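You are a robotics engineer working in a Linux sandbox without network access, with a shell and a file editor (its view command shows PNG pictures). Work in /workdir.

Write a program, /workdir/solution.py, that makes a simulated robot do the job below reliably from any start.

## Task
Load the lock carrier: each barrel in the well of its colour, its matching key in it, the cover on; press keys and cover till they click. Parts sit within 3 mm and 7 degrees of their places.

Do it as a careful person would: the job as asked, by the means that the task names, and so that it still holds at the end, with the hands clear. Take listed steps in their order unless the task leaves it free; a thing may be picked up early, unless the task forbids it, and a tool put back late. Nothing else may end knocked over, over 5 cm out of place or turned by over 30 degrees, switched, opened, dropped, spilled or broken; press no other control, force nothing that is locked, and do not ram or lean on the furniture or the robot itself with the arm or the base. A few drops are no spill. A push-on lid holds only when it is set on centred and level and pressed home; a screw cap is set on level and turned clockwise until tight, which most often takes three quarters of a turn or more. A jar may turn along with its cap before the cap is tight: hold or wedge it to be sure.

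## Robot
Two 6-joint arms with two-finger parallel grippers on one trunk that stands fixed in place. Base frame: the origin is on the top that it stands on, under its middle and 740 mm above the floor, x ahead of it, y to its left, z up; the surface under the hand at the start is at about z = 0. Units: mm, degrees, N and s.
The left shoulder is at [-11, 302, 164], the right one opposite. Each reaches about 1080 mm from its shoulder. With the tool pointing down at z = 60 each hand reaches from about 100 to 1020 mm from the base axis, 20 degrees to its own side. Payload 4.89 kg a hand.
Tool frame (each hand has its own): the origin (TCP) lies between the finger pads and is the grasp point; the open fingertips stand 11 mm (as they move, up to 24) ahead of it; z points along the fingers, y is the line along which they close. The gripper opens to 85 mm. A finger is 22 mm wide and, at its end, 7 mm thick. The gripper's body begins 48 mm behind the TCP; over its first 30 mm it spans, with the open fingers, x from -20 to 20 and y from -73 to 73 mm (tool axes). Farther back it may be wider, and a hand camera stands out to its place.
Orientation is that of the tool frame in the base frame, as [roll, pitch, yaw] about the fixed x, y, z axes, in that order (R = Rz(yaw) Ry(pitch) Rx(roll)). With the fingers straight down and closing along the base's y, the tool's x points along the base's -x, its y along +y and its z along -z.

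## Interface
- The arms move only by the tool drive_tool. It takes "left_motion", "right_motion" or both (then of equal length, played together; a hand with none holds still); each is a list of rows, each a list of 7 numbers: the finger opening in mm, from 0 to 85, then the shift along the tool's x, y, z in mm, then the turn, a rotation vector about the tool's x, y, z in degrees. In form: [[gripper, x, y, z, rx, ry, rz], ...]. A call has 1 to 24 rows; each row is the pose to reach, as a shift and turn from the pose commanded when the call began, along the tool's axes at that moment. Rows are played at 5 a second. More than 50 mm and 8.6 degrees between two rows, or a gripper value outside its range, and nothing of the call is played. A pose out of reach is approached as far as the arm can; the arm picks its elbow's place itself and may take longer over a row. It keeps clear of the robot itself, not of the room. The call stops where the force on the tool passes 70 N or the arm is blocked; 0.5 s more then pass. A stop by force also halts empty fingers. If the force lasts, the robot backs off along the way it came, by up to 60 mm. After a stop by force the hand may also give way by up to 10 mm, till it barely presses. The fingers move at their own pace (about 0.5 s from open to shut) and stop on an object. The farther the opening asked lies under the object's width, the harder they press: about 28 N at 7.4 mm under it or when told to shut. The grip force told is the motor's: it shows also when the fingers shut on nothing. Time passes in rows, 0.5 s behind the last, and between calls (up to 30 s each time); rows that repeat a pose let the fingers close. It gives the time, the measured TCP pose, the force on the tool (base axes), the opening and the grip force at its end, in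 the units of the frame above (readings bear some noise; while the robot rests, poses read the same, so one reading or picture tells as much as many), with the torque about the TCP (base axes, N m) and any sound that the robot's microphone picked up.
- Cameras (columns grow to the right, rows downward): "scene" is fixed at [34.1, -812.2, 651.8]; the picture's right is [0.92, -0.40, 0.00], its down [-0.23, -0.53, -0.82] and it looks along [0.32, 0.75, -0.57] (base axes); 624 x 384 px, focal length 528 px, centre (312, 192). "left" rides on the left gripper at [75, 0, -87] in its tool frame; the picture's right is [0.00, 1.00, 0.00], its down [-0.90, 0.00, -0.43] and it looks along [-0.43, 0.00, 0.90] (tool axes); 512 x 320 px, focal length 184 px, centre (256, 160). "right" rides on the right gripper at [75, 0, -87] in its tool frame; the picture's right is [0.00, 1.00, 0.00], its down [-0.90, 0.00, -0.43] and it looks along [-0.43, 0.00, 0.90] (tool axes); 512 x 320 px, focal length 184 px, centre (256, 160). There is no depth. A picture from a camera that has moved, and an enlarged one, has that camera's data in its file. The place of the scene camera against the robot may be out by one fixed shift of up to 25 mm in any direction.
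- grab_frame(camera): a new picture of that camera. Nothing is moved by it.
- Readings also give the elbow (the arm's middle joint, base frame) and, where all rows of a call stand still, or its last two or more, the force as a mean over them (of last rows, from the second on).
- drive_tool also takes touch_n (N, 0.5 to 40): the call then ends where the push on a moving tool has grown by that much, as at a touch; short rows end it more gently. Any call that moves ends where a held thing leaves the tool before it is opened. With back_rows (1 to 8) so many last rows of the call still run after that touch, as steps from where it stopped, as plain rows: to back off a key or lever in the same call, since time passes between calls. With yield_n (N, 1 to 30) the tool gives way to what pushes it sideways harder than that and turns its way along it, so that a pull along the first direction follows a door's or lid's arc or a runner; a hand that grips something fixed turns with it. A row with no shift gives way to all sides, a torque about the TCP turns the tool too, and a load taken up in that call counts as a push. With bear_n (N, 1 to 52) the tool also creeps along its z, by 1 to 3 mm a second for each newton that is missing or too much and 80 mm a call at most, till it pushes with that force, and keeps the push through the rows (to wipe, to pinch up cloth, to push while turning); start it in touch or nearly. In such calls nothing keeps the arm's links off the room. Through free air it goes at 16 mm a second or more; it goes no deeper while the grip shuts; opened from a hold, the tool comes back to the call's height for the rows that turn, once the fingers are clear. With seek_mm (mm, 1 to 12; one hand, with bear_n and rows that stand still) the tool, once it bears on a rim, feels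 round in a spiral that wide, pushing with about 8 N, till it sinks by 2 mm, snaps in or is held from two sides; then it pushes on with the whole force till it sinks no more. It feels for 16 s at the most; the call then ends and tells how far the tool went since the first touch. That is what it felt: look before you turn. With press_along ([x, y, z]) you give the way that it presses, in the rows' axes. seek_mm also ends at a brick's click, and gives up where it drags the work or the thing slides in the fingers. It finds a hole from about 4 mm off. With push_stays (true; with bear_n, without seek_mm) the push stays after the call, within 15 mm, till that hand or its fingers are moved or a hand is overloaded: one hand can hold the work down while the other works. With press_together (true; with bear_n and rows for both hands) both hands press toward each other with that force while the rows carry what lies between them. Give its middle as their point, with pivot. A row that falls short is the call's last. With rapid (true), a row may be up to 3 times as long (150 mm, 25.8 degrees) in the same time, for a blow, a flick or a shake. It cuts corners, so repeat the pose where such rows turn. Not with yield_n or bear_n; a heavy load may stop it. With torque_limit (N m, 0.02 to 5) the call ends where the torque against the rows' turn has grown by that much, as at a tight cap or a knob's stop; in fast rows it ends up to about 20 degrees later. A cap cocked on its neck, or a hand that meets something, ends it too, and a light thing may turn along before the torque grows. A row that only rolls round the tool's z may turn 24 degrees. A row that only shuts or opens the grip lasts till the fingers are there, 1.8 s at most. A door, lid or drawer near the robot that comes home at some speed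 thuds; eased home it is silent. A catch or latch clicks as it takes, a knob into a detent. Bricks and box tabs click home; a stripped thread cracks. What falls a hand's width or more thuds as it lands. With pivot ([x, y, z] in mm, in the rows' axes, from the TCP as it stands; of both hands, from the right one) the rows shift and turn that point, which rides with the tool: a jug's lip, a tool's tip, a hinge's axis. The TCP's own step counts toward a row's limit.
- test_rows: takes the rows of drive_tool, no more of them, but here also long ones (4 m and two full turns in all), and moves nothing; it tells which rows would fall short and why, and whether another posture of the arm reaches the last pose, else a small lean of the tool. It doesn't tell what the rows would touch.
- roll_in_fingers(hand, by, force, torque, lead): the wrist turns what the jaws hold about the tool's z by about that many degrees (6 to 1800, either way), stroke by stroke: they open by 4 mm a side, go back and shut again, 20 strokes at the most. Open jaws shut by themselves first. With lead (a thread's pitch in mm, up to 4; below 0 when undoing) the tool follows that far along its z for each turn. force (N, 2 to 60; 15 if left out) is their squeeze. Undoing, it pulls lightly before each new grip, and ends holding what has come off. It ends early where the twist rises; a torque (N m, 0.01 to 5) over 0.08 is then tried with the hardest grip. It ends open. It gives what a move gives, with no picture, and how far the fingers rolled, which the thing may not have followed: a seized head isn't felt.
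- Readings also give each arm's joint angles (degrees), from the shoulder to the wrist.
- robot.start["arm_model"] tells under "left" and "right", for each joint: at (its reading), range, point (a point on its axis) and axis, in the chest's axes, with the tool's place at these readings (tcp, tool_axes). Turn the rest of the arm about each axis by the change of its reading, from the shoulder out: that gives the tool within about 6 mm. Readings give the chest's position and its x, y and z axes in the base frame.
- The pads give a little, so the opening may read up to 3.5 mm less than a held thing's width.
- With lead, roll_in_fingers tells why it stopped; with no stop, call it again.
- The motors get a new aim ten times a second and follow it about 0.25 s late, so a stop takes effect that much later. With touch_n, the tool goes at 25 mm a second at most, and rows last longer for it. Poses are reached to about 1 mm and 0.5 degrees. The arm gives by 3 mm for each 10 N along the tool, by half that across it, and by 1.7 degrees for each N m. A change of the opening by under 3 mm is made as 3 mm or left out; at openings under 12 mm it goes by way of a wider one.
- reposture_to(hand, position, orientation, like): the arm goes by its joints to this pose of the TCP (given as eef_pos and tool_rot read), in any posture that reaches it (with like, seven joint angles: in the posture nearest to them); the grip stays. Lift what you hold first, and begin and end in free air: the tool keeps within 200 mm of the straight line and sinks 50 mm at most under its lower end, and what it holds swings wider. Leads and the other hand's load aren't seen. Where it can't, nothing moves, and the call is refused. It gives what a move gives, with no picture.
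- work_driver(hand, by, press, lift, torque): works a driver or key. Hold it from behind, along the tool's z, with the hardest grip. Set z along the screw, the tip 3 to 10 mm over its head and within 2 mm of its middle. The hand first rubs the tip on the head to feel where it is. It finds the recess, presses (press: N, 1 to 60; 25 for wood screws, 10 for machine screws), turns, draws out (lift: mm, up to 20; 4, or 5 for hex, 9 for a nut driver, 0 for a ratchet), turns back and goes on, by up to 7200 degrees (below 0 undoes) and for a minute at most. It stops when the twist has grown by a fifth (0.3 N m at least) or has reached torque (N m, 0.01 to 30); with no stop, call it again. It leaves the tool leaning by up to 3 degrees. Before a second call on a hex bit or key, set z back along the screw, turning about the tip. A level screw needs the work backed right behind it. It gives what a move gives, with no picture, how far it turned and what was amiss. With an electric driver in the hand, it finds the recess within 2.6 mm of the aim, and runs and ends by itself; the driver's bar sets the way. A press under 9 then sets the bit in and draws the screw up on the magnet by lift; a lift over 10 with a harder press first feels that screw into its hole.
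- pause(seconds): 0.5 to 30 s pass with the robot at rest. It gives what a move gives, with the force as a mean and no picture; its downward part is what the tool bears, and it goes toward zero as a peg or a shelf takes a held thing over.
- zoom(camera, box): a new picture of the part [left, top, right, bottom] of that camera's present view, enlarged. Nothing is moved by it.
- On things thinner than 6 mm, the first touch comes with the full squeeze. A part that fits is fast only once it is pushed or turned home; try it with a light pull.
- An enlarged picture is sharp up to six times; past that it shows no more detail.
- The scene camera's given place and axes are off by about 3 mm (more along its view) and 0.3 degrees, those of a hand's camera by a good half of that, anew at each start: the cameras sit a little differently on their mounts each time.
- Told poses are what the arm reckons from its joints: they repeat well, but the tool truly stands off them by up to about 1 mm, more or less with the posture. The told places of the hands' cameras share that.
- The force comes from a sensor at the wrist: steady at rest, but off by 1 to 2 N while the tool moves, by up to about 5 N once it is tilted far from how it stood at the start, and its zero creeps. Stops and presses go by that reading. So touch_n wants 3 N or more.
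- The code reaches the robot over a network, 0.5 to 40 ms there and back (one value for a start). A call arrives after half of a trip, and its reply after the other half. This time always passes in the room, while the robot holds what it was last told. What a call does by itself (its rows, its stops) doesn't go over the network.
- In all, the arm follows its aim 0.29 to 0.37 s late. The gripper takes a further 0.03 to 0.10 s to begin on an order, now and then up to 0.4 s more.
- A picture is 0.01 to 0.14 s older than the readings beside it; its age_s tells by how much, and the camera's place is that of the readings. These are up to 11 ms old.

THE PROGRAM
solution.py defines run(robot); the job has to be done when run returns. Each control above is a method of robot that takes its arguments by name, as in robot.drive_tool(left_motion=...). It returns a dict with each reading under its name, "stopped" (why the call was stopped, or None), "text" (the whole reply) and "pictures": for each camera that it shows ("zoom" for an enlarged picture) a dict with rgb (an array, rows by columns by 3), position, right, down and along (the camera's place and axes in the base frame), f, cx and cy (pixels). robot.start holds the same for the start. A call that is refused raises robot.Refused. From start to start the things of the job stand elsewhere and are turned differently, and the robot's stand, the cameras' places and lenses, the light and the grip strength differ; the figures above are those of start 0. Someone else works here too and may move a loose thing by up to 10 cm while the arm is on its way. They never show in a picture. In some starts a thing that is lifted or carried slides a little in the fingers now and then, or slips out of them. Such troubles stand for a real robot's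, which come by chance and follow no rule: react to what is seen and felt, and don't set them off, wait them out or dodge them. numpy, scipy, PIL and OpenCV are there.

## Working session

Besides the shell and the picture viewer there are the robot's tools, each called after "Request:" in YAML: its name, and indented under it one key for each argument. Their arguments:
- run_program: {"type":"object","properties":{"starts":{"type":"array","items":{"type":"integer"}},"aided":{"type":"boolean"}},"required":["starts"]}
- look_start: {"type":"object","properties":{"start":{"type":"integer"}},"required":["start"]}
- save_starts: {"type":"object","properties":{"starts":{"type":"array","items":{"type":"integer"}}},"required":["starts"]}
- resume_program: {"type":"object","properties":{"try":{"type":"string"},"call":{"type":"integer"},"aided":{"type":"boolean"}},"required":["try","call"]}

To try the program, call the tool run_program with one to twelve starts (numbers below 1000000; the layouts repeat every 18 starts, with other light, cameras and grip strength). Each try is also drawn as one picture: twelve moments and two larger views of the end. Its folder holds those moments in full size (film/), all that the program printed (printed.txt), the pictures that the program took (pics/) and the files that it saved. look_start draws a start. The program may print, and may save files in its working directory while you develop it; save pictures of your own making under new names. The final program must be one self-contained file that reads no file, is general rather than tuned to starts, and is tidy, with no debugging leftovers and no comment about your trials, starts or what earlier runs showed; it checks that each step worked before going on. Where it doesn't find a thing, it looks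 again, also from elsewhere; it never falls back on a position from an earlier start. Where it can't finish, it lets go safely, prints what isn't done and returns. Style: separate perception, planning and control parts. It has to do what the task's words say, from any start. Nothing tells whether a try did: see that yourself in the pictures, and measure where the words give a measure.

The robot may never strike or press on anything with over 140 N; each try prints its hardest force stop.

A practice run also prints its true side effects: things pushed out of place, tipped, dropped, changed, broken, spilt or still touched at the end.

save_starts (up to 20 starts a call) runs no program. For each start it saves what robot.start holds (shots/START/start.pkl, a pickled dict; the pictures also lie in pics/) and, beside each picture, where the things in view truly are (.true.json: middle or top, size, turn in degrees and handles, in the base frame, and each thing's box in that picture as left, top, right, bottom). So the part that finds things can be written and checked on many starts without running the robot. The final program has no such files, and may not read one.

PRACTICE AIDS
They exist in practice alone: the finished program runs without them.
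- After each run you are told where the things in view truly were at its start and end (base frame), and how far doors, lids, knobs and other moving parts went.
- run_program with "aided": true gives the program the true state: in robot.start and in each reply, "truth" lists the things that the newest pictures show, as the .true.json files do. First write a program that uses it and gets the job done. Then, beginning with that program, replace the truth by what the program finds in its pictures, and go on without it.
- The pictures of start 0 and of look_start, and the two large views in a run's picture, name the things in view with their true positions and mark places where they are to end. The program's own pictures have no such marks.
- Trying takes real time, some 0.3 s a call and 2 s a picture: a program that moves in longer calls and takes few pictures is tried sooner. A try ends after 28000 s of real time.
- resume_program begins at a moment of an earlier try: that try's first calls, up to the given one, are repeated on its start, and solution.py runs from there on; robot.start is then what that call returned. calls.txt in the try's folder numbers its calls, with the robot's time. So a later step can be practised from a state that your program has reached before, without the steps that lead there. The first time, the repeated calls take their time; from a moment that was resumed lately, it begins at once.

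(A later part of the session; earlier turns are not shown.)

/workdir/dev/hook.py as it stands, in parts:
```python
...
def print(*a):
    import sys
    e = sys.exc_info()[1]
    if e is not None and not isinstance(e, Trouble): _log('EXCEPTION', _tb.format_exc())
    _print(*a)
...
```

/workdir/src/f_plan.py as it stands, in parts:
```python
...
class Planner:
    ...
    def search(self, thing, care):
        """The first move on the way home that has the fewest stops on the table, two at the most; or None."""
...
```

```bash
cd /workdir; cat src/g_hand.py src/h_lookout.py
```

```text
# ======================================================================================
# Control: the hands
# ======================================================================================

class Trouble(Exception):
    """A step did not work out."""


class OutOfReach(Trouble):
    """An arm cannot get to where it should."""


class HemmedIn(Trouble):
    """No hand can take a thing where it is."""


@contextlib.contextmanager
def blamed_on(hand, tool):
    """If what follows does not work out, the planner is to shun this pose of the hand."""
    try:
        yield
    except Trouble as trouble:
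        hand.failures += [tool] * (2 if isinstance(trouble, OutOfReach) else 1)
        raise


class Hand:
    """An arm with its gripper and its camera.

    While it has a load, gripped is that thing's pose in the tool frame as it was taken, and held as it was last seen.
    """

    def __init__(self, robot, side):
        self.robot, self.side = robot, side
        self.linkage = Linkage(robot.start["arm_model"][side], robot.start["chest position"])
        self.clicks, self.working, self.failures = 0, True, []
        self.load = self.gripped = self.held = None
        self._read(robot.start)
        self.aim, self.opening = self.tool, 85.0
        self.eye = Eye(robot.start["pictures"][side], self.tool)
        self.rest = self.linkage.resting()

    def _read(self, reply):
        turn = Rotation.from_euler("xyz", reply[f"{self.side}_tool_rot"], degrees=True)
        self.tool = frame(reply[f"{self.side}_eef_pos"], turn.as_matrix())
        self.width = reply[f"{self.side}_gripper_width"]
        self.clicks += any(word in str(reply.get("heard")) for word in ("snap", "click"))

    def _rows(self, poses):
        """Poses as rows, their rotation vectors running on without a jump."""
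        rows, turn = [], np.zeros(3)
        for pose in poses:
            step = offset(self.aim, pose)
            turn = min(step[3:], step[3:] - 360 * unit(step[3:]), key=lambda option: np.linalg.norm(option - turn))
            rows.append([float(self.opening), *step[:3].tolist(), *turn.tolist()])
        return {f"{self.side}_motion": rows}

    def _drive(self, poses, **options):
        """One call. Gives why it was stopped, or None."""
        try:
            reply = self.robot.drive_tool(**self._rows(poses), **options)
        except self.robot.Refused as refusal:
            raise Trouble(f"the {self.side} arm refused a move: {refusal}") from refusal
        self._read(reply)
        lag = offset(poses[-1], self.tool)
        followed = not reply["stopped"] and np.abs(lag).max() < 1.5
        self.aim = poses[-1] @ nudge(0.4 * lag) if followed else self.tool
        return reply["stopped"]

    def can_follow(self, poses, lead_in=()):
        """Whether the robot itself finds a way within reach, with a few poses that come before it."""
        picked = np.unique(np.linspace(0, len(poses) - 1, 24 - len(lead_in)).round().astype(int))
        try:
            return "fall short" not in self.robot.test_rows(**self._rows([*lead_in, *(poses[k] for k in picked)]))["text"]
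        except self.robot.Refused:
            return True

    def choose(self, routes, lead_in=()):
        """The first of some routes that is within reach."""
        for route in itertools.islice(routes, 8):
            if self.can_follow(route, lead_in):
                return route
        raise OutOfReach(f"the {self.side} arm finds no way")

    def follow(self, waypoints, pace=1.0):
        """Move through free air."""
        fine = [self.aim]
        for waypoint in waypoints:
            fine += between(fine[-1], waypoint, 8 * pace, 1.3 * pace)
        poses = [self.aim]
        for pose, following in zip(fine[1:], fine[2:]):
            if not is_near(poses[-1], following, 44 * pace, 7 * pace):
                poses.append(pose)
        poses = poses[1:] + [fine[-1]] * 3
        while poses:
            count = next((k for k, pose in enumerate(poses[:24]) if apart(self.aim, pose)[1] > 105), min(len(poses), 24))
            stopped = self._drive(poses[:count])
            if stopped:
                raise Trouble(f"the {self.side} arm {stopped}")
            if not is_near(self.tool, poses[count - 1], 12, 5):
                raise Trouble(f"the {self.side} arm fell short")
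            poses = poses[count:]

    def feel(self, goal):
        """Move straight and slowly. Gives whether something was touched on the way."""
        poses = between(self.aim, goal, 4.0, 2.0)
        return any(self._drive(poses[first:first + 24], touch_n=4.0) for first in range(0, len(poses), 24))

    def press(self, force, **options):
        """Push straight down with a force."""
        downward = self.aim[:3, :3].T @ -Z
        self._drive([self.aim] * 6, bear_n=force, press_along=downward.tolist(), **options)

    def grip(self, opening):
        self.opening = opening
        self._drive([self.aim] * 3)

    def _see(self, picture):
        view = View(self.eye, picture, self.width)
        self.tool = view.tool
        return view

    def overview(self, balance=False):
        """The camera's whole picture."""
        picture = self.robot.grab_frame(camera=self.side)["pictures"][self.side]
        if balance:
            self.eye.balance(picture)
        return self._see(picture)

    def view(self, point, span):
        """A picture enlarged about a point, so that its height covers about so many mm there."""
        local = carry(inverse(self.tool @ self.eye.mount), point)
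        local[2] = max(local[2], 30.0)
        size = np.clip(round(span * self.eye.focal / local[2] / 5), 11, 64) * np.array([8, 5])
        corner = np.clip(np.round((PICTURE_SIZE - size) / 2 + self.eye.focal * local[:2] / local[2]), 0, PICTURE_SIZE - size)
        reply = self.robot.zoom(camera=self.side, box=[int(edge) for edge in (*corner, *(corner + size))])
        return self._see(reply["pictures"]["zoom"])


class Crew:
    """Both hands. One works while the other rests."""

    def __init__(self, robot, scene):
        self.hands = [Hand(robot, side) for side in ("left", "right")]
        self.planner = Planner(scene, self.hands)

    def rise(self):
        """Lift the hands above everything on the table, before any of it is known, and draw them back from the bench."""
        for hand in self.hands:
            clear, high = (hoisted(hand.tool, hand_skin(85), LEAFLET_TOP + gap) for gap in (20, 50))
            hand.follow([clear], pace=0.5)
            hand.follow([shift(min(0.0, BENCH.low[0] - BENCH_GAP - high[0, 3]), 0, 0) @ high], pace=0.5)

    def by_readiness(self):
        return sorted(self.hands, key=lambda hand: not hand.working)

    def park(self, hand):
        if hand.working:
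            self._go(hand, hand.rest, hand.opening)
            hand.working = False

    def travel(self, hand, goal, opening):
        """Bring a hand over the things to a pose."""
        for other in self.hands:
            if other is not hand:
                self.park(other)
        hand.working = True
        self._go(hand, goal, opening)

    def _go(self, hand, goal, opening):
        load = None if hand.load is None else load_points(hand.load.shape, hand.held)
        room = self.planner.room(hand, hand.load, as_it_is=True)
        way = hand.choose(room.routes(hand.tool, goal, max(hand.width, opening), load))
        hand.opening = opening
        hand.follow(way)


# ======================================================================================
# Control: looking
# ======================================================================================

# Points of the table to look at from above, and the hand's heading there. The first few cover it.
MAIN_STATIONS = 3
STATIONS = [(340, -60, 0), (320, 190, 0), (320, -290, 0), (200, 100, 90), (200, -160, -90), (440, 300, 60),
            (440, -350, -60), (430, 0, 180), (280, 330, -60), (280, -380, 60), (300, 0, 90)]


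class Lookout:
    """Takes the cameras to where they can see, and keeps the scene up to date."""

    def __init__(self, scene, crew):
        self.scene, self.crew = scene, crew

    def stand(self, hands, point, distance, slant, facing):
        """Bring the camera of one of the hands over a point. Gives that hand, or None."""
        for hand in hands:
            for tool in self.crew.planner.viewpoints(hand, point, distance, slant, facing)[:3]:
                with contextlib.suppress(Trouble):
                    self.crew.travel(hand, tool, hand.opening if hand.load else 85)
                    return hand
        return None

    def overlook(self, x, y, facing):
        """Look down on a stretch of the table and see to the large things. Gives the hand that looks, or None."""
        scene, hand = self.scene, self.stand(self.crew.by_readiness(), (x, y, 0), 450, 9.5, facing)
        if hand is not None:
            wide = hand.overview(balance=True)
            self.review(wide)
            self.find_carrier(hand, wide)
            if scene.leaflet is None:
                scene.leaflet = search_leaflet(wide)
            if scene.board is None and scene.carrier is not None and hand.eye.calibrated:
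                scene.board = search_board(wide, scene.carrier, scene.others())
        return hand

    def visit(self, x, y, facing):
        """Search a stretch of the table for whatever is missing or unsure."""
        hand = self.overlook(x, y, facing)
        for side in (1, -1) if hand else ():
            self.identify(hand, hand.view((x, y, 0) + side * 105 * unit(hand.tool[:3, 0] * (1, 1, 0)), 290), FINE_FIT)

    def survey(self):
        """Find the carrier and all the things."""
        for station in STATIONS:
            hand = self.overlook(*station)
            if self.scene.carrier is not None:
                break
        else:
            raise Trouble("the carrier is nowhere to be seen")
        self.calibrate(hand)
        for k, station in enumerate(STATIONS):
            if k < MAIN_STATIONS or any(thing.pose is None for thing in self.scene.things):
                self.visit(*station)

    def find(self, thing, near):
        """Find a thing again that was last seen near a point."""
        if np.linalg.norm((near - self.scene.seats(thing)[0, :3, 3])[:2]) < 100 and self.look_at_seat(thing):
            return
        nearby = [(*near[:2], facing) for facing in (0, 100, -100)]
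        for count, station in enumerate(nearby + STATIONS, 1):
            self.visit(*station)
            if thing.merit > (FINE_FIT if count < len(nearby) + MAIN_STATIONS else SURE_FIT):
                return
        if thing.pose is None and not self.look_at_seat(thing):
            raise Trouble("it is nowhere to be seen")

    def look_at_seat(self, thing):
        """Whether a thing is seen in its seat from either long side of the carrier."""
        for turn in (0, 180):
            seat = self.scene.seats(thing)[0]
            point = carry(seat, thing.kind.anchor)
            hand = self.stand(self.crew.by_readiness(), point, 210, 40, heading(seat[:3, 1]) + turn)
            if hand is not None:
                with contextlib.suppress(Trouble):
                    self.follow_carrier(hand, seat[:3, 3])
                    if self.in_seat(hand, thing):
                        return True
        return False

    def find_carrier(self, hand, wide):
        """Search a wide view for the carrier, unless it is where it was."""
        scene = self.scene
        if scene.carrier is not None:
            area, share = paint_share(wide, CARRIER, "label", scene.carrier)
            if area < 1500 or (share > 0.35 and not is_out_of_step(wide, scene.carrier, scene.wells, scene.others())):
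                return
        rough = search_carrier(wide, scene.wells, scene.others())
        if rough is not None:
            close = hand.view(rough[:3, 3], 330)
            carrier = search_carrier(close, scene.wells, scene.others())
            wells = carrier is not None and (scene.wells or read_wells(close, carrier))
            if wells:
                scene.move_carrier(carrier)
                scene.wells = wells

    def review(self, wide):
        """Forget the things that a wide view shows to have been moved, and follow the leaflet and the board."""
        scene = self.scene
        for thing in scene.things:
            if thing.pose is not None and not thing.seated and is_gone(wide, thing, scene):
                thing.forget()
        if scene.leaflet is not None and leaflet_shows(wide, scene.leaflet) is False:
            moved = search_leaflet(wide)
            scene.leaflet = scene.leaflet if moved is None else moved
        if scene.board is not None:
            scene.board = board_now(wide, scene)

    def identify(self, hand, view, enough):
        """Look closely at each unexplained patch that has the colour of a thing whose fit isn't good enough."""
        for colour in ("maroon", *COLOURS):
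            things = [thing for thing in self.scene.things if thing.colour == colour and not thing.seated and thing is not hand.load]
            view.blank(colour, self.scene.fixtures(colour))
            for pixel in view.blobs(colour, 35, *things[0].kind.patch)[:10] if things else []:
                if any(thing.merit < enough for thing in things) and not self.scene.explains(view, pixel, colour, enough):
                    thing, fit = self.examine(hand, things, view.meet(pixel, 35))
                    if fit.merit > max(FAIR_FIT, thing.merit):
                        self.scene.place(thing, fit)

    def examine(self, hand, things, point):
        """Which of some things of one colour fits best about a point, and that fit."""
        kind, colour = things[0].kind, things[0].colour
        view = hand.view(point, kind.search_span)
        view.blank(colour, self.scene.fixtures(colour))
        pixels = [pixel for pixel in view.blobs(colour, point[2], *kind.patch)
                  if np.linalg.norm(view.meet(pixel, point[2]) - point) < 0.25 * kind.search_span][:3]
        return max(((thing, recognise(view, thing, pixels, self.scene)) for thing in things), key=lambda pair: pair[1].merit)

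    def inspect(self, hand, thing):
        """From just above a thing: measure it, and see that its neighbours are where they were."""
        point = carry(thing.pose, thing.kind.anchor)
        wide = hand.overview()
        self.review(wide)
        self.find_carrier(hand, wide)
        self.identify(hand, wide, FAIR_FIT)
        point = point if thing.pose is None else carry(thing.pose, thing.kind.anchor)
        fit = self.examine(hand, [thing], point)[1]
        if fit.merit < FAIR_FIT:
            thing.forget()
            raise Trouble("it is no longer where it was")
        self.scene.place(thing, fit)

    def calibrate(self, hand):
        """Learn how a camera sits on its mount from three views of the carrier."""
        scene = self.scene
        for turn in (0, 25, -25):
            if hand.eye.calibrated:
                return
            views = []
            for facing in (-80, 0, 80):
                if self.stand([hand], scene.carrier[:3, 3], 270, 15, facing + turn):
                    if not views:
                        self.find_carrier(hand, hand.overview(balance=True))
                    views.append(hand.view(scene.carrier[:3, 3], 240))
            if len(views) > 1:
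                error, carrier, mismatch = calibrate(views, scene.carrier, scene.others())
                if mismatch < 0.35:
                    hand.eye.error, hand.eye.calibrated = error, True
                    scene.move_carrier(on_floor(carrier))

    @staticmethod
    def in_hand(hand):
        """Measure how the load lies in the fingers. Where it is hard to see, the grasp itself has to tell."""
        thing = hand.load
        view = hand.view(carry(hand.tool @ hand.gripped, thing.kind.held_point), thing.kind.held_span)
        fit, slid = fit_held(view, thing, hand.gripped)
        hand.held = inverse(view.tool) @ fit.pose if fit.merit > FAIR_FIT else hand.gripped
        if slid and fit.merit > FINE_FIT:
            hand.gripped = hand.held

    def follow_carrier(self, hand, point):
        """Measure the carrier round a point, and search for it if it is not where it was."""
        scene, view = self.scene, hand.view(point, 130)
        others = scene.others(hand.load) + ([(hand.load.shape, hand.tool @ hand.held)] if hand.load else [])
        carrier = follow_carrier(view, scene.carrier, scene.wells, others)
        if carrier is None:
            carrier = search_carrier(hand.overview(), scene.wells, others)
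        for facing in (0, 60, -60):
            if carrier is None and self.stand([hand], scene.carrier[:3, 3], 400, 0, facing):
                carrier = search_carrier(hand.view(scene.carrier[:3, 3], 420), scene.wells, scene.others(hand.load))
        if carrier is None:
            raise Trouble("the carrier is no longer where it was")
        scene.move_carrier(carrier)

    def in_seat(self, hand, thing):
        """Whether a thing is seen in its seat from where the hand is."""
        view = hand.view(carry(self.scene.seats(thing)[0], thing.kind.anchor), thing.kind.held_span)
        fit = fit_seated(view, thing, self.scene)
        self.scene.place(thing, fit)
        if fit.merit < (FAIR_FIT if thing.clicked else SEATED_FIT) or not self.scene.sits(thing, ENTERED):
            thing.forget()
        return thing.pose is not None
```

```bash
cd /workdir; cat src/i_job.py
```

```text
# ======================================================================================
# Control: taking, placing and pressing
# ======================================================================================

LOW_HOVER = 27.0
SEEK_WIDTHS = (3, 4, 5)
# The forces that are tried in turn till a thing clicks: while it is held, and with the fingertips.
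HELD_PRESSES = {"barrel": (), "key": (14, 24, 34), "cover": (14, 24, 34, 48)}
FINGER_PRESSES = {"barrel": (15,), "key": (15, 30, 42, 52), "cover": (15, 30, 42, 52)}
EASED_PRESS = 2


class Worker:
    """The skills of the job."""

    def __init__(self, scene, crew, lookout):
        self.scene, self.crew, self.lookout, self.planner = scene, crew, lookout, crew.planner

    def approach(self, thing, plan):
        """Bring a hand just above a thing, measured from there. Gives the move that the plan then has for it.

        Where the thing is not seen well, the hand tries another side first.
        """
        hand = None
        for look in range(7):
            move = plan(thing)
            if move is None:
                raise HemmedIn("no hand can take it where it is")
            tool = thing.pose @ move.grasp
            if move.hand is hand and is_near(hand.tool, backed(tool, LOOK_BACK), 25, 16):
                return move
            hand = move.hand
            self.lookout.calibrate(hand)
            with blamed_on(hand, tool):
                self.crew.travel(hand, backed(tool, LOOK_BACK), move.opening)
                self.lookout.inspect(hand, thing)
            if thing.merit < SURE_FIT and look < 2:
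                hand.failures.append(tool)
        raise Trouble("it does not keep still")

    def rehearse(self, thing, move):
        """Ask the robot, before the thing is touched, whether the whole move is within reach."""
        hand, tool, lift = move.hand, thing.pose @ move.grasp, self.planner.lifting(thing, thing.pose, move)
        with blamed_on(hand, tool):
            hand.choose([[backed(tool, LOOK_BACK), tool, *lift]])
        with blamed_on(hand, move.goal @ move.grasp):
            hand.choose(self.planner.carrying(thing, thing.pose, move), [tool, *lift[1:]])

    def take(self, thing, move):
        """Grip a thing and lift it clear."""
        hand, pose, tool = move.hand, thing.pose, thing.pose @ move.grasp
        hand.opening, lift = move.opening, self.planner.lifting(thing, pose, move)
        thing.forget()
        with blamed_on(hand, tool):
            hand.follow([backed(tool, LOOK_BACK), backed(tool, 32)], pace=0.6)
            blocked = hand.feel(tool) and not is_near(hand.tool, tool, 3, 3)
            if not blocked:
                hand.grip(0)
            if blocked or abs(hand.width - move.width + 1) > 3:
                hand.grip(move.opening)
                hand.follow([backed(tool, LOOK_BACK)], pace=0.5)
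                raise Trouble("the fingers did not get hold of it")
        hand.load = thing
        hand.gripped = hand.held = inverse(hand.tool) @ pose
        hand.follow(lift[:1], pace=0.25)
        hand.follow(lift[1:], pace=0.6)
        self.check_grip(hand, move)

    @staticmethod
    def has_hold(hand, move):
        return hand.width > move.width - 4

    def check_grip(self, hand, move):
        if not self.has_hold(hand, move):
            raise Trouble("it slipped out of the fingers")

    def hover(self, hand, move):
        """Bring the load over its goal: high up if it comes from afar, else just over it. Gives whether it is low."""
        tool = move.goal @ inverse(hand.held)
        over = raised(tool, hand.tool[2, 3] - tool[2, 3])
        low = is_near(hand.tool, over, 14, 16)
        with blamed_on(hand, tool):
            if low:
                hand.follow([over], pace=0.5)
                if hand.feel(raised(tool, LOW_HOVER)):
                    hand.follow([raised(hand.aim, 30)], pace=0.5)
                    self.check_grip(hand, move)
                    raise Trouble("it met something on the way down")
            else:
                self.carry_over(hand, move)
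        self.check_grip(hand, move)
        return low

    def carry_over(self, hand, move):
        """Bring the load to high over its goal."""
        points = np.r_[hand_skin(round(move.width)), swept(load_points(hand.load.shape, hand.held))]
        self.crew.travel(hand, hoisted(move.goal @ inverse(hand.held), points, CRUISING_HEIGHTS[0]), 0)

    def line_up(self, hand, move):
        """Carry the load till it hangs just over its goal, both measured there. Gives the move as it then stands."""
        for count in range(8):
            low, before = self.hover(hand, move), move.goal @ inverse(hand.held)
            if count < 5:
                self.lookout.in_hand(hand)
            if move.home:
                self.lookout.follow_carrier(hand, move.goal[:3, 3])
            move = self.planner.onward(hand, move)
            if move is None:
                raise Trouble("it cannot be set down as it lies in the fingers")
            tool = move.goal @ inverse(hand.held)
            if low and is_near(before, tool, 2.5, 3) and is_near(hand.tool, raised(tool, LOW_HOVER), 5, 4):
                hand.follow([raised(tool, LOW_HOVER)], pace=0.3)
                return move
        raise Trouble("it does not keep still")

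    def deliver(self, hand, move):
        """Lower the load onto its spot or into its seat. Gives the move as it then stands."""
        for width in SEEK_WIDTHS:
            move = self.line_up(hand, move)
            tool = move.goal @ inverse(hand.held)
            hand.feel(raised(tool, -6))
            self.check_grip(hand, move)
            if move.home and (hand.tool - tool)[2, 3] > ENTERED:
                hand.press(8, seek_mm=width)
            if not move.home or (hand.tool - tool)[2, 3] <= ENTERED:
                return move
            hand.follow([raised(hand.aim, LOW_HOVER + 4 - (hand.tool - tool)[2, 3])], pace=0.3)
        hand.failures.append(tool)
        raise Trouble("it does not go in")

    @staticmethod
    def press_home(hand, thing, forces, clicks):
        """Press harder and harder till more than so many clicks have been heard."""
        for force in forces:
            if hand.clicks == clicks:
                hand.press(force)
        if forces:
            hand.press(EASED_PRESS)
        thing.clicked = hand.clicks > clicks

    def let_go(self, hand, move):
        """Open the fingers and draw them back.

        What was to go home has yet to be seen there. A stop on the table is not to be made over and over.
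        """
        thing, hand.load = hand.load, None
        if not move.home:
            thing.pose = self.scene.rested(thing, hand.tool @ hand.held)
            hand.failures.append(hand.tool)
        hand.grip(opening_for(move.width, LEAVING_PLAY))
        hand.follow([backed(hand.aim, 25)], pace=0.25)
        hand.follow([backed(hand.aim, LOOK_BACK - 25)], pace=0.6)

    def put_down(self, hand, move):
        """Be rid of the load gently: on an open spot if that can be, else on whatever is under it."""
        with contextlib.suppress(Trouble):
            aside = self.planner.aside(hand, move) if self.has_hold(hand, move) else None
            if aside is not None:
                self.carry_over(hand, aside)
                move = aside
        if self.has_hold(hand, move):
            hand.feel(raised(hand.tool, -hand.tool[2, 3]))
        if self.has_hold(hand, move):
            self.let_go(hand, move)
        hand.load = None

    def transfer(self, thing, plan):
        """Make one move with a thing. If that fails with the thing in the fingers, it is put down."""
        move = self.approach(thing, plan)
        self.rehearse(thing, move)
        hand, clicks = move.hand, move.hand.clicks
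        try:
            self.take(thing, move)
            move = self.deliver(hand, move)
            self.press_home(hand, thing, HELD_PRESSES[thing.kind.name] if move.home else (), clicks)
            self.check_grip(hand, move)
            self.let_go(hand, move)
        finally:
            if hand.load:
                self.put_down(hand, move)
        if move.home and not self.lookout.in_seat(hand, thing):
            raise Trouble("it is not seen in its place")

    def make_room(self, thing):
        """Move the nearest loose neighbour of a thing out of the way."""
        point = carry(thing.pose, thing.shape.middle)
        loose = [other for other in self.scene.things if other is not thing and other.pose is not None and not other.seated]
        for other in sorted(loose, key=lambda other: other.distance(point, other.pose)):
            if other.distance(point, other.pose) < NEIGHBOURHOOD:
                with contextlib.suppress(HemmedIn):
                    self.transfer(other, lambda neighbour: self.planner.clearing(neighbour, point))
                    return

    def push(self, thing):
        """Press a thing that sits in its seat home with the shut fingers."""
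        top = carry(thing.pose, (0, 0, thing.shape.corners[:, 2].max()))
        tools = np.array([frame(top) @ spin(Z, heading(thing.pose[:3, 0]) + yaw) @ DOWN @ spin(Y, tilt) @ shift(0, 0, -fingertip(0))
                          for yaw, tilt in grid(range(0, 360, 90), (0, -15, 15))])
        for hand in self.crew.by_readiness():
            costs = stance_costs(self.planner.room(hand, thing), tools, 0, 0, 1.0) + sight_costs(hand, tools)
            if np.isfinite(costs).any():
                break
        else:
            raise Trouble("no hand can press it")
        tool, clicks = tools[costs.argmin()], hand.clicks
        self.crew.travel(hand, raised(tool, 25), 0)
        hand.feel(raised(tool, -6))
        self.press_home(hand, thing, FINGER_PRESSES[thing.kind.name], clicks)
        thing.pushes += 1
        hand.follow([raised(hand.aim, 25), backed(tool, LOOK_BACK)], pace=0.5)
        hand.grip(40)
        if not self.lookout.in_seat(hand, thing):
            raise Trouble("it is not seen in its place")


# ======================================================================================
# The job
# ======================================================================================

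ROUNDS, ATTEMPTS = 4, 12
MISHAPS = (Trouble, ArithmeticError, LookupError, TypeError, ValueError, cv2.error)


class Job:
    """Barrels, keys and cover, each in its turn and checked before the next."""

    def __init__(self, robot):
        self.scene = Scene()
        self.crew = Crew(robot, self.scene)
        self.lookout = Lookout(self.scene, self.crew)
        self.worker = Worker(self.scene, self.crew, self.lookout)

    def is_home(self, thing):
        """Whether a thing is seen in its seat and has clicked, or is seen all the way down and needs no more pressing."""
        if thing.pose is None:
            return False
        return self.scene.sits(thing, ENTERED) if thing.clicked else (
            self.scene.sits(thing, 3.0) and (thing.kind is BARRELS or thing.pushes >= 2))

    def advance(self, thing):
        """Find a thing, move it or press it, whichever is due."""
        if thing.pose is None:
            self.lookout.find(thing, self.crew.by_readiness()[0].tool[:3, 3])
        elif self.scene.sits(thing, ENTERED) and thing.pushes < 3:
            self.worker.push(thing)
        else:
            thing.clicked, thing.pushes = False, 0
            self.worker.transfer(thing, self.crew.planner.plan)

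    def free(self, thing):
        """Start afresh with a thing that had to wait: look at it anew, and make room round it if need be."""
        for hand in self.crew.hands:
            hand.failures.clear()
        if thing.pose is not None:
            place = thing.pose[:3, 3]
            thing.forget()
            self.lookout.find(thing, place)
            if not self.scene.sits(thing, ENTERED) and self.crew.planner.plan(thing) is None:
                self.worker.make_room(thing)

    def load(self, thing, again):
        """Try to get a thing home. One that is hemmed in waits till the others of its kind have been taken."""
        for attempt in range(ATTEMPTS):
            try:
                (self.free if again and attempt == 0 else self.advance)(thing)
            except MISHAPS as mishap:
                print(f"{thing.name}: {mishap}")
                if isinstance(mishap, HemmedIn):
                    return
            if self.is_home(thing):
                thing.seated = True
                return

    def do(self):
        self.crew.rise()
        self.lookout.survey()
        for kind in (BARRELS, KEYS, COVERS):
            things = [thing for thing in self.scene.things if thing.kind is kind]
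            for turn, thing in itertools.product(range(ROUNDS), things):
                if not thing.seated:
                    self.load(thing, again=turn > 0)
            if not all(thing.seated for thing in things):
                raise Trouble(f"a {kind.name} could not be put in its place")

    def finish(self):
        """Take the hands away and tell what is not done."""
        for hand in self.crew.hands:
            with contextlib.suppress(Trouble):
                self.crew.park(hand)
        left = [thing.name for thing in self.scene.things if not thing.seated]
        silent = [thing.name for thing in self.scene.things if thing.seated and thing.kind is not BARRELS and not thing.clicked]
        if left:
            print("Not done:", ", ".join(left))
        if silent:
            print("Pressed home, but no click was heard:", ", ".join(silent))
        if not left and not silent:
            print("The carrier is loaded.")


def run(robot):
    job = Job(robot)
    try:
        job.do()
    except MISHAPS as mishap:
        print(f"Giving up: {mishap}")
    finally:
        job.finish()
```

```bash
cd /workdir; grep -n -B28 -A10 TROUBLE runs/034_start263/log.txt | cut -c1-200 | head -120
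```

```text
28-[42 t61]   place white barrel 0.72 [371.8, 205.5, 30.5] yaw -38 lean 7 seat -
29-[42 t61] visited (320, 190, 0) board [264.0, 207.7, 4.5] yaw 97 lean 0 leaflet [461.0, -98.0] missing ['green key', 'yellow key', 'purple key', 'white key']
30-[47 t90]       recognise error [0.4, -0.4, 0.0] lean 0/0
31-[47 t90]   place green key 0.62 [219.4, -327.4, 32.0] yaw 102 lean 0 seat -
32-[48 t90]       recognise error [0.1, -0.4, -0.0] lean 0/0
33-[48 t90]   place yellow key 0.69 [329.1, -306.4, 32.0] yaw 101 lean 0 seat -
34-[49 t90]       recognise error [0.2, -0.3, 0.0] lean 0/0
35-[49 t90]   place purple key 0.60 [211.2, -284.3, 32.0] yaw 100 lean 0 seat -
36-[50 t90]       recognise error [0.5, -0.9, -0.0] lean 0/0
37-[50 t90]   place white key 0.76 [274.5, -316.9, 32.0] yaw -79 lean 0 seat -
38-[51 t90] visited (320, -290, 0) board [264.0, 207.7, 4.5] yaw 97 lean 0 leaflet [461.0, -98.0] missing []
39-[51 t90] plan red barrel left cost 3.6 w 17 home True tilt-in-thing 0 goal [193.0, -52.0, 16.0] tool lean 0 cpu 1.7
40-[55 t119]       recognise error [0.3, -0.8, -0.5] lean 0/0
41-[55 t119]   place red barrel 0.70 [198.3, 157.2, 29.5] yaw -160 lean 0 seat -
42-[55 t119] plan red barrel left cost 1.4 w 17 home True tilt-in-thing 0 goal [193.0, -52.0, 16.0] tool lean 0 cpu 1.7
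43-[59 t127]   feel False off [0.1, -0.1, 0.4] rot [0.1, -0.3, 0.2] f [-0.5, 0.2, 0.0] w 31.6 clicks 0
44-[60 t128]   grip 0 w 16.8 moved [-0.0, -0.0, 0.3] f [-0.2, 0.4, 0.2]
45-[66 t137]   held red barrel 0.65 SLID [0.3, -0.7, 1.4, 0.1, 0.6, 0.1]
46-[66 t137]       fit_held error [0.7, -0.0, -1.2] lean 1/0
47-[67 t137]   onward left cost 0.3 w 17 home True tilt-in-thing 1 goal [194.0, -53.0, 16.0] tool lean 1
48-[69 t142]   feel False off [0.5, 0.1, -0.1] rot [-0.0, 0.1, -0.3] f [-0.5, -0.3, -1.0] w 16.8 clicks 0
49-[70 t142]   held red barrel 0.65  [0.1, -0.1, -0.1, -0.0, -0.0, 0.3]
50-[70 t142]       fit_held error [0.7, 0.2, -1.6] lean 0/0
51-[71 t142]   onward left cost 0.3 w 17 home True tilt-in-thing 1 goal [193.0, -52.0, 16.0] tool lean 1
52-[73 t146]   feel True off [0.5, -0.3, 21.3] rot [-0.0, -0.2, 0.0] f [1.2, 2.4, -1.7] w 16.8 clicks 0
53-[74 t165]   press 8 {'seek_mm': 3} moved [-4.4, 0.9, -17.2] f [12.4, -4.9, 3.9] clicks 0
54-[75 t167]   grip 24 w 24.1 moved [0.0, -0.1, 0.0] f [0.0, 0.3, -0.6]
55-[78 t170]   place red barrel 0.24 [192.6, -52.7, 35.5] yaw -28 lean 0 seat [-0.5, -0.5, -1.0, 0.2, -0.2, 0.6]
56:[78 t170] TROUBLE it is not seen in its place
57-[81 t172]   carrier [268.8, -95.8, 17.0] yaw -28 lean 0 [-3.0, -1.7, 0.7]
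58-[82 t172]       fit_seated error [0.7, -1.6, -0.1] lean 0/0
59-[82 t172]   place red barrel 0.77 [189.7, -53.6, 36.9] yaw -28 lean 0 seat [0.3, -0.1, 0.4, 0.0, 0.1, -0.1]
60-[82 t172] plan blue barrel left cost 7.7 w 17 home True tilt-in-thing 0 goal [221.0, -70.0, 16.0] tool lean 0 cpu 2.2
61-[86 t178]       recognise error [0.7, -1.2, -0.5] lean 0/0
62-[86 t178]   place blue barrel 0.72 [282.7, 35.8, 20.5] yaw -118 lean 0 seat -
63-[86 t178] plan blue barrel left cost 5.5 w 17 home True tilt-in-thing 0 goal [221.0, -70.0, 16.0] tool lean 0 cpu 1.9
64-[90 t186]   feel False off [0.2, -0.7, 0.1] rot [-0.1, 0.1, 0.0] f [-0.2, 0.0, -0.2] w 31.1 clicks 0
65-[91 t188]   grip 0 w 16.8 moved [0.1, -0.4, -0.1] f [-0.4, -0.1, -0.3]
66-[96 t195]   held blue barrel 0.43  [0.3, -0.8, 0.3, -0.0, -0.0, -0.1]
```

```bash
cd /workdir; grep -n -B30 -A25 "slipped" runs/034_start267/log.txt | cut -c1-200 | head -90
```

```text
356-[510 t905]       recognise error [0.2, 0.1, -0.0] lean 0/0
357-[510 t905]   place white key 0.64 [264.2, -275.9, 32.0] yaw -92 lean 0 seat -
358-[510 t905] plan white key left cost 1.8 w 22 home True tilt-in-thing 0 goal [156.0, -74.0, 57.0] tool lean 0 cpu 0.8
359-[514 t914]   feel False off [0.1, -0.3, -0.9] rot [0.1, 0.1, 0.2] f [-0.3, 1.0, -0.1] w 36.1 clicks 5
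360-[515 t915]   grip 0 w 22.1 moved [-0.0, -0.2, -0.3] f [0.0, 1.2, 0.8]
361-[520 t922]   held white key 0.61  [0.3, -0.3, 0.4, -0.1, 0.3, 0.3]
362-[520 t922]       fit_held error [-0.6, -0.8, -0.1] lean 0/0
363-[521 t922]   onward left cost 1.6 w 22 home True tilt-in-thing 0 goal [156.0, -74.0, 57.0] tool lean 0
364-[523 t926]   feel False off [-0.6, 0.2, 0.4] rot [-0.1, 0.2, -0.2] f [-0.3, 1.3, 0.0] w 22.1 clicks 5
365-[524 t926]   held white key 0.57  [0.4, -0.3, 0.4, -0.1, 0.4, 0.2]
366-[524 t926]       fit_held error [-0.7, -0.2, 0.4] lean 0/0
367-[525 t926]   onward left cost 1.6 w 22 home True tilt-in-thing 0 goal [156.0, -74.0, 57.0] tool lean 0
368-[527 t930]   feel True off [0.5, -0.3, 11.2] rot [0.1, -0.2, -0.3] f [-0.1, 1.9, -1.0] w 22.1 clicks 5
369-[528 t931]   heard snap
370-[528 t931]   press 14 {} moved [0.2, 0.1, -5.3] f [-0.3, 3.7, 13.5] clicks 6
371-[529 t933]   press 2 {} moved [-0.1, 0.2, 0.1] f [0.9, 0.8, 1.0] clicks 6
372-[530 t935]   grip 29 w 28.8 moved [-0.1, 0.1, -0.0] f [0.4, 0.7, 0.6]
373-[533 t938]       fit_seated error [0.2, -0.6, 0.5] lean 0/0
374-[533 t938]   place white key 0.89 [156.2, -74.6, 59.5] yaw -139 lean 0 seat [0.0, 1.0, 0.5, -0.0, -0.0, 0.4]
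375-[533 t938] plan cover left cost 9.1 w 70 home True tilt-in-thing 15 goal [219.0, -9.0, 16.0] tool lean 15 cpu 1.0
376-[537 t943]       recognise error [0.0, -0.5, -0.0] lean 90/90
377-[537 t943]   place cover 0.66 [287.0, 331.5, 37.0] yaw -0 lean 90 seat -
378-[537 t943] plan cover left cost 10.3 w 70 home False tilt-in-thing 45 goal [390.0, 390.0, 0.0] tool lean 45 cpu 4.8
379-[541 t954]   feel False off [-0.3, 0.1, -0.4] rot [-0.2, 0.2, -0.1] f [0.6, 0.0, -1.7] w 84.0 clicks 6
380-[542 t955]   grip 0 w 69.9 moved [-0.2, -0.5, -0.1] f [0.3, -0.2, -1.9]
381-[547 t964]   held cover 0.64  [0.1, -0.5, 0.5, 0.0, 0.0, 0.1]
382-[547 t964]       fit_held error [0.0, -0.3, 0.2] lean 0/0
383-[547 t964]   onward left cost 2.4 w 70 home False tilt-in-thing 45 goal [390.0, 390.0, 0.0] tool lean 45
384-[549 t967]   STOPPED stopped in row 7 (left hand): the held thing left the tool; the commanded pose is now the measured one
385-[549 t967]   feel True off [-0.1, 0.3, 39.0] rot [0.2, -0.2, -0.0] f [-0.2, 0.7, 1.5] w 14.0 clicks 6
386:[550 t969] TROUBLE it slipped out of the fingers
387-[555 t973]       recognise error [-1.4, 0.4, 2.0] lean 90/83
388-[555 t973]   place cover 0.69 [391.6, 353.4, 37.0] yaw 6 lean 90 seat -
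389-[556 t973] visited (np.float64(390.0), np.float64(396.8), 0) board [319.0, 241.2, 4.5] yaw 90 lean 0 leaflet [475.0, -110.0] missing []
390-[556 t973] plan cover left cost 9.9 w 70 home False tilt-in-thing 45 goal [420.0, 390.0, 0.0] tool lean 45 cpu 4.5
391-[560 t983]       recognise error [-0.5, 0.2, 2.0] lean 90/83
392-[560 t983]   place cover 0.70 [392.5, 353.2, 37.0] yaw 6 lean 90 seat -
393-[560 t983] plan cover left cost 8.2 w 70 home False tilt-in-thing 45 goal [420.0, 390.0, 0.0] tool lean 45 cpu 4.7
394-[564 t993]   feel False off [-0.4, 0.1, -0.0] rot [-0.0, -0.1, 0.1] f [0.3, -0.2, -1.7] w 85.1 clicks 6
395-[565 t994]   grip 0 w 69.9 moved [-0.2, -0.1, 0.2] f [0.4, 0.3, -1.3]
396-[570 t1003]   held cover 0.66 SLID [0.5, -0.2, -0.6, 0.1, -8.8, 0.3]
397-[570 t1003]       fit_held error [0.3, -3.7, -0.3] lean 9/6
398-[570 t1003]   onward left cost 1.7 w 70 home False tilt-in-thing 36 goal [420.0, 390.0, 0.0] tool lean 36
399-[572 t1009]   feel False off [-0.1, -0.2, 0.4] rot [0.1, 0.2, 0.2] f [-0.4, -0.1, -1.0] w 69.9 clicks 6
400-[573 t1009]   held cover 0.41  [0.1, -0.1, -0.1, 0.0, -0.0, 0.2]
401-[573 t1009]       fit_held error [0.2, -3.4, -1.1] lean 0/2
402-[573 t1009]   onward left cost 1.5 w 70 home False tilt-in-thing 36 goal [420.0, 390.0, 0.0] tool lean 36
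403-[575 t1013]   feel True off [0.5, 0.0, 6.7] rot [-0.2, 0.0, -0.0] f [-0.8, 0.8, -0.6] w 69.9 clicks 6
404-[576 t1015]   grip 77 w 77.5 moved [-0.8, -0.1, 0.1] f [-0.4, 0.7, 1.1]
405-[578 t1018] plan cover left cost 2.2 w 14 home True tilt-in-thing 0 goal [219.0, -9.0, 16.0] tool lean 0 cpu 0.8
406-[582 t1023]       recognise error [0.4, -0.2, -0.5] lean 0/0
407-[582 t1023]   place cover 0.76 [420.4, 392.8, 46.5] yaw -0 lean 0 seat -
408-[583 t1023]       recognise error [0.3, -0.1, -0.5] lean 0/0
409-[583 t1023]   place cover 0.78 [420.3, 392.9, 46.5] yaw 180 lean 0 seat -
410-[583 t1023] plan cover left cost -0.0 w 14 home True tilt-in-thing 0 goal [219.0, -9.0, 16.0] tool lean 0 cpu 0.9
411-[587 t1030]   feel False off [-0.0, -0.2, -0.2] rot [-0.1, -0.0, -0.0] f [-0.7, -0.2, 0.1] w 28.1 clicks 6
```

```bash
cd /workdir; cat dev/s1.py; cat > dev/s3.py <<'E'
import glob,re,collections,sys
st=collections.defaultdict(lambda:collections.Counter())
for f in sorted(glob.glob('runs/0[23]*/log.txt')):
    L=open(f).read().splitlines(); cur=None
    for i,l in enumerate(L):
        m=re.search(r'plan (\w+) (barrel|key) \w+ cost \S+ w (\d+) home (\w+) tilt-in-thing (\d+)',l)
        if m: cur=(m[2],int(m[3]),m[4],int(m[5])>5)
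        if 'plan cover' in l: cur=None
        if cur is None: continue
        if 'grip 0' in l: st[cur]['takes']+=1
        if 'seek_mm' in l: st[cur]['seek']+=1; print(f[5:18],cur,l[:140])
        if 'SLID' in l: st[cur]['slid']+=1
        if 'TROUBLE' in l: st[cur][l.split('TROUBLE')[1][:30]]+=1
for k in sorted(st): print(k,dict(st[k]))
E
python dev/s3.py
```

```text
import glob,re,collections
N=collections.Counter(); D=collections.Counter(); SL=collections.Counter(); per=[]
for f in sorted(glob.glob('runs/*/log.txt')):
    if int(f.split('/')[1][:3])<20: continue
    cur=None; ev=[]; moves=[]
    for l in open(f):
        m=re.search(r'plan (\w+ )?(barrel|key|cover) (left|right) cost \S+ w (\d+) home (\w+)',l)
        if m: cur=(m[2],int(m[4]))
        if re.search(r'grip 0 w',l) and cur: moves.append([cur,0,0])
        if 'TROUBLE' in l and ('left the tool' in l or 'slipped' in l) and moves: moves[-1][1]=1
        if 'SLID' in l and moves: moves[-1][2]=1
    if any(m[1] for m in moves):
        for c,d,s in moves: N[c]+=1; D[c]+=d; SL[c]+=s
        per.append((f.split('/')[1],''.join('D' if m[1] else 's' if m[2] else '.' for m in moves)))
for c in sorted(N): print(c,N[c],'drops',D[c],'slid',SL[c])
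for p in per: print(*p)
024_start133/ ('barrel', 17, 'True', False) [70 t124]   press 8 {'seek_mm': 3} moved [-0.8, -1.5, -16.3] f [0.0, -2.0, 1.6] clicks 0
024_start133/ ('barrel', 33, 'True', False) [144 t276]   press 8 {'seek_mm': 3} moved [-1.2, -0.1, -16.3] f [0.3, 0.9, 1.7] clicks 0
024_start133/ ('barrel', 33, 'True', False) [196 t353]   press 8 {'seek_mm': 3} moved [-1.3, -1.5, -17.1] f [-0.9, -0.5, 1.3] clicks 0
024_start133/ ('barrel', 33, 'True', False) [223 t396]   press 8 {'seek_mm': 3} moved [-1.6, -0.3, -17.0] f [-0.3, -0.3, 1.3] clicks 0
024_start135/ ('barrel', 33, 'True', False) [147 t253]   press 8 {'seek_mm': 3} moved [-0.8, 1.5, -15.9] f [0.1, -0.7, 0.1] clicks 0
024_start140/ ('barrel', 33, 'True', False) [218 t379]   press 8 {'seek_mm': 3} moved [-0.4, 1.4, -16.3] f [1.1, -1.2, 0.9] clicks 0
024_start143/ ('barrel', 17, 'True', False) [124 t207]   press 8 {'seek_mm': 3} moved [-0.1, -1.6, -16.9] f [0.4, 1.8, 1.3] clicks 0
026_start155/ ('barrel', 17, 'True', False) [74 t147]   press 8 {'seek_mm': 3} moved [2.3, 1.6, -16.1] f [0.1, 0.3, 0.2] clicks 0
026_start155/ ('barrel', 17, 'True', False) [120 t232]   press 8 {'seek_mm': 3} moved [-0.3, 2.5, -16.3] f [-5.0, -7.2, 9.4] clicks 0
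026_start155/ ('barrel', 33, 'True', False) [247 t416]   press 8 {'seek_mm': 3} moved [1.4, 1.9, -16.6] f [-1.3, 0.3, 0.7] clicks 0
027_start166/ ('barrel', 17, 'True', False) [84 t146]   press 8 {'seek_mm': 3} moved [-0.4, 1.3, -17.4] f [0.8, 0.3, 0.9] clicks 0
027_start166/ ('barrel', 33, 'True', False) [117 t211]   press 8 {'seek_mm': 3} moved [-0.1, 2.2, -16.3] f [1.3, -1.6, 7.9] clicks 0
027_start166/ ('barrel', 33, 'True', False) [194 t336]   press 8 {'seek_mm': 3} moved [0.9, 1.9, -15.9] f [-0.6, -0.1, 0.8] clicks 0
027_start166/ ('barrel', 33, 'True', False) [239 t406]   press 8 {'seek_mm': 3} moved [0.1, 0.6, -16.7] f [0.5, 0.9, 0.8] clicks 0
027_start166/ ('key', 22, 'True', False) [404 t622]   press 8 {'seek_mm': 3} moved [1.2, 1.5, -15.8] f [-0.1, 0.4, 2.2] clicks 4
027_start173/ ('barrel', 33, 'True', False) [107 t184]   press 8 {'seek_mm': 3} moved [-1.2, 0.2, -16.6] f [0.3, 0.0, 0.1] clicks 0
028_start182/ ('barrel', 17, 'True', True) [71 t128]   press 8 {'seek_mm': 3} moved [-1.5, 1.3, -17.0] f [0.7, 0.4, 0.6] clicks 0
028_start182/ ('key', 22, 'True', False) [356 t523]   press 8 {'seek_mm': 3} moved [-0.5, -0.5, -11.1] f [0.4, 0.1, 2.0] clicks 5
028_start192/ ('barrel', 17, 'True', False) [74 t129]   press 8 {'seek_mm': 3} moved [0.4, -0.1, -16.7] f [-0.3, -0.4, 0.4] clicks 0
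028_start192/ ('barrel', 33, 'True', False) [156 t252]   press 8 {'seek_mm': 3} moved [-0.7, 1.7, -17.0] f [-0.7, -1.5, 0.3] clicks 0
028_start192/ ('barrel', 33, 'True', False) [184 t296]   press 8 {'seek_mm': 3} moved [0.0, 1.1, -18.1] f [0.0, -0.2, 0.8] clicks 0
028_start192/ ('barrel', 33, 'True', False) [211 t339]   press 8 {'seek_mm': 3} moved [1.3, 1.3, -17.4] f [-1.4, -0.5, 1.2] clicks 0
028_start193/ ('barrel', 17, 'True', False) [70 t128]   press 8 {'seek_mm': 3} moved [-0.9, 1.0, -15.6] f [-0.1, 0.2, 0.8] clicks 0
028_start193/ ('barrel', 33, 'True', False) [123 t200]   press 8 {'seek_mm': 3} moved [-0.4, 0.7, -17.0] f [-1.2, 0.3, 0.5] clicks 0
028_start195/ ('barrel', 33, 'True', False) [132 t226]   press 8 {'seek_mm': 3} moved [2.1, -1.0, -16.0] f [-0.6, 0.2, 0.5] clicks 0
028_start195/ ('barrel', 33, 'True', False) [160 t272]   press 8 {'seek_mm': 3} moved [1.6, -1.0, -16.0] f [-1.2, 0.2, 0.7] clicks 0
028_start195/ ('barrel', 33, 'True', False) [250 t473]   press 8 {'seek_mm': 3} moved [1.2, -0.2, -17.0] f [1.1, 0.0, 0.8] clicks 0
028_start196/ ('barrel', 17, 'True', False) [71 t148]   press 8 {'seek_mm': 3} moved [-1.0, 3.9, -16.6] f [9.5, -10.3, 4.4] clicks 0
028_start196/ ('barrel', 33, 'True', False) [146 t262]   press 8 {'seek_mm': 3} moved [-0.5, 1.4, -16.4] f [0.3, -0.1, 0.2] clicks 0
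028_start196/ ('barrel', 33, 'True', True) [290 t521]   press 8 {'seek_mm': 3} moved [-0.9, 1.3, -16.3] f [-1.6, -0.6, 0.3] clicks 0
028_start196/ ('barrel', 33, 'True', False) [316 t561]   press 8 {'seek_mm': 3} moved [-0.9, -0.9, -16.2] f [0.8, 0.7, 0.3] clicks 0
028_start196/ ('key', 22, 'True', False) [370 t625]   press 8 {'seek_mm': 3} moved [0.2, -0.3, -10.9] f [0.6, 0.3, 1.1] clicks 2
032_start191/ ('barrel', 33, 'True', False) [153 t257]   press 8 {'seek_mm': 3} moved [-0.7, 2.0, -16.5] f [1.2, -1.0, 0.4] clicks 0
032_start191/ ('barrel', 33, 'True', False) [179 t298]   press 8 {'seek_mm': 3} moved [-1.6, 0.2, -16.7] f [0.9, 1.0, 0.9] clicks 0
032_start206/ ('barrel', 33, 'True', False) [329 t607]   press 8 {'seek_mm': 3} moved [1.3, 0.9, -16.7] f [3.4, -0.8, 5.9] clicks 0
032_start224/ ('barrel', 33, 'True', False) [118 t233]   press 8 {'seek_mm': 3} moved [-0.9, -1.4, -16.7] f [0.0, 0.9, 1.1] clicks 0
032_start224/ ('barrel', 33, 'True', False) [144 t279]   press 8 {'seek_mm': 3} moved [-0.2, 0.3, -16.4] f [0.0, 0.9, 1.0] clicks 0
032_start231/ ('barrel', 33, 'True', False) [156 t287]   press 8 {'seek_mm': 3} moved [-1.4, -1.1, -17.0] f [0.9, 0.1, 0.7] clicks 0
032_start231/ ('barrel', 33, 'True', False) [184 t332]   press 8 {'seek_mm': 3} moved [-0.5, -0.1, -17.1] f [0.9, -0.4, 1.0] clicks 0
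032_start239/ ('barrel', 33, 'True', False) [126 t252]   press 8 {'seek_mm': 3} moved [1.1, 1.3, -17.1] f [-0.7, -0.1, 0.8] clicks 0
032_start239/ ('barrel', 33, 'True', False) [509 t1251]   press 8 {'seek_mm': 3} moved [0.8, 1.7, -16.8] f [-0.8, -1.3, 1.1] clicks 0
032_start242/ ('barrel', 17, 'True', False) [102 t220]   press 8 {'seek_mm': 3} moved [-1.6, 0.9, -16.5] f [0.9, 0.8, -0.3] clicks 0
033_start129/ ('barrel', 17, 'True', False) [102 t171]   press 8 {'seek_mm': 3} moved [-0.9, 1.7, -17.0] f [0.5, -0.7, -0.1] clicks 0
033_start142/ ('barrel', 33, 'True', False) [250 t472]   press 8 {'seek_mm': 3} moved [-1.5, -0.6, -16.2] f [-0.3, -0.8, 0.8] clicks 0
033_start219/ ('barrel', 17, 'True', False) [72 t134]   press 8 {'seek_mm': 3} moved [2.1, 1.2, -16.6] f [1.7, 0.7, 0.1] clicks 0
033_start219/ ('barrel', 17, 'True', False) [224 t396]   press 8 {'seek_mm': 3} moved [1.8, 0.5, -16.0] f [0.2, 0.1, 0.2] clicks 0
034_start242/ ('barrel', 17, 'True', False) [279 t574]   press 8 {'seek_mm': 3} moved [-0.1, 1.2, -17.0] f [0.4, 0.4, 1.1] clicks 0
034_start261/ ('barrel', 17, 'True', False) [259 t463]   press 8 {'seek_mm': 3} moved [-1.3, -0.9, -16.4] f [-0.9, 0.9, 1.1] clicks 0
034_start262/ ('barrel', 33, 'True', False) [204 t332]   press 8 {'seek_mm': 3} moved [1.1, -1.3, -16.4] f [-0.4, -0.3, 0.6] clicks 0
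034_start263/ ('barrel', 17, 'True', False) [74 t165]   press 8 {'seek_mm': 3} moved [-4.4, 0.9, -17.2] f [12.4, -4.9, 3.9] clicks 0
034_start263/ ('barrel', 17, 'True', False) [104 t210]   press 8 {'seek_mm': 3} moved [0.5, 1.8, -15.6] f [-0.3, -0.3, -0.4] clicks 0
034_start263/ ('barrel', 17, 'True', False) [130 t249]   press 8 {'seek_mm': 3} moved [0.6, 1.3, -16.6] f [-0.6, -0.7, 0.1] clicks 0
034_start264/ ('barrel', 17, 'True', True) [105 t193]   press 8 {'seek_mm': 3} moved [3.0, -5.0, -6.9] f [1.0, -2.0, -0.3] clicks 0
034_start264/ ('barrel', 17, 'True', True) [453 t1032]   press 8 {'seek_mm': 3} moved [1.7, 0.8, -16.2] f [-1.4, 0.5, 1.0] clicks 0
034_start264/ ('barrel', 17, 'True', False) [483 t1087]   press 8 {'seek_mm': 3} moved [1.8, -0.1, -16.6] f [-0.3, 1.9, 0.0] clicks 0
034_start264/ ('barrel', 17, 'True', True) [558 t1225]   press 8 {'seek_mm': 3} moved [0.1, -1.5, -16.2] f [0.2, 1.5, 1.5] clicks 0
034_start264/ ('key', 22, 'True', False) [774 t1669]   press 8 {'seek_mm': 3} moved [0.3, -1.2, -11.1] f [0.5, 0.8, -0.3] clicks 3
034_start267/ ('barrel', 17, 'True', False) [367 t731]   press 8 {'seek_mm': 3} moved [-0.4, 1.1, -16.5] f [0.7, 0.5, 0.2] clicks 0
034_start269/ ('barrel', 17, 'True', False) [75 t144]   press 8 {'seek_mm': 3} moved [1.9, 0.6, -16.7] f [-1.9, -0.1, 0.4] clicks 0
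034_start269/ ('barrel', 17, 'True', False) [128 t226]   press 8 {'seek_mm': 3} moved [-0.2, 0.7, -16.2] f [-0.3, 0.9, 0.7] clicks 0
034_start269/ ('barrel', 17, 'True', False) [180 t323]   press 8 {'seek_mm': 3} moved [-0.2, 1.6, -16.1] f [0.2, 0.1, 0.6] clicks 0
034_start270/ ('barrel', 17, 'True', False) [201 t339]   press 8 {'seek_mm': 3} moved [-0.7, -1.5, -16.0] f [-0.4, 0.3, 0.5] clicks 0
('barrel', 17, 'False', True) {'takes': 2}
('barrel', 17, 'True', False) {'takes': 147, 'seek': 23, ' the left arm finds no way': 5, ' it is no longer where it was': 25, 'slid': 19, ' the left arm stopped in row 5': 2, ' the left arm stopped in row 4': 2, ' a barrel could not be put in ': 1, ' it is not seen in its place': 1, ' the right arm stopped in row ': 1}
('barrel', 17, 'True', True) {'takes': 12, 'seek': 4, 'slid': 1, ' it is not seen in its place': 1, ' the fingers did not get hold ': 1}
('barrel', 33, 'False', True) {'takes': 96, 'slid': 18, ' the right arm finds no way': 4, ' the left arm finds no way': 8, ' the left arm stopped in row 5': 2, ' the left arm stopped in row 1': 1, ' it is no longer where it was': 4, ' it cannot be set down as it l': 2, ' it slipped out of the fingers': 2, ' the right arm stopped in row ': 2, ' the fingers did not get hold ': 1}
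('barrel', 33, 'True', False) {'takes': 161, 'slid': 11, ' the left arm stopped in row 5': 5, ' no hand can take it where it ': 4, ' a barrel could not be put in ': 1, 'seek': 30, ' the fingers did not get hold ': 7, ' the left arm stopped in row 4': 1, ' the left arm stopped in row 7': 3, ' the right arm stopped in row ': 1, ' the left arm finds no way': 1}
('barrel', 33, 'True', True) {'takes': 6, 'seek': 1, ' the fingers did not get hold ': 1}
('barrel', 41, 'False', True) {'takes': 3}
('key', 22, 'False', True) {' it is no longer where it was': 2, 'takes': 10, ' the fingers did not get hold ': 6, ' no hand can take it where it ': 2, ' a key could not be put in its': 1}
('key', 22, 'True', False) {'takes': 294, 'slid': 35, ' it is no longer where it was': 2, ' it met something on the way d': 4, ' the fingers did not get hold ': 1, ' it does not keep still': 4, 'seek': 4, ' the left arm stopped in row 5': 1, ' no hand can take it where it ': 1}
('key', 22, 'True', True) {' it is no longer where it was': 2, ' the left arm finds no way': 3, 'takes': 44, ' it met something on the way d': 35, 'slid': 2, ' a key could not be put in its': 1, ' the right arm finds no way': 1}
('key', 44, 'False', True) {'takes': 1, ' the fingers did not get hold ': 1, ' it is no longer where it was': 2}
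```

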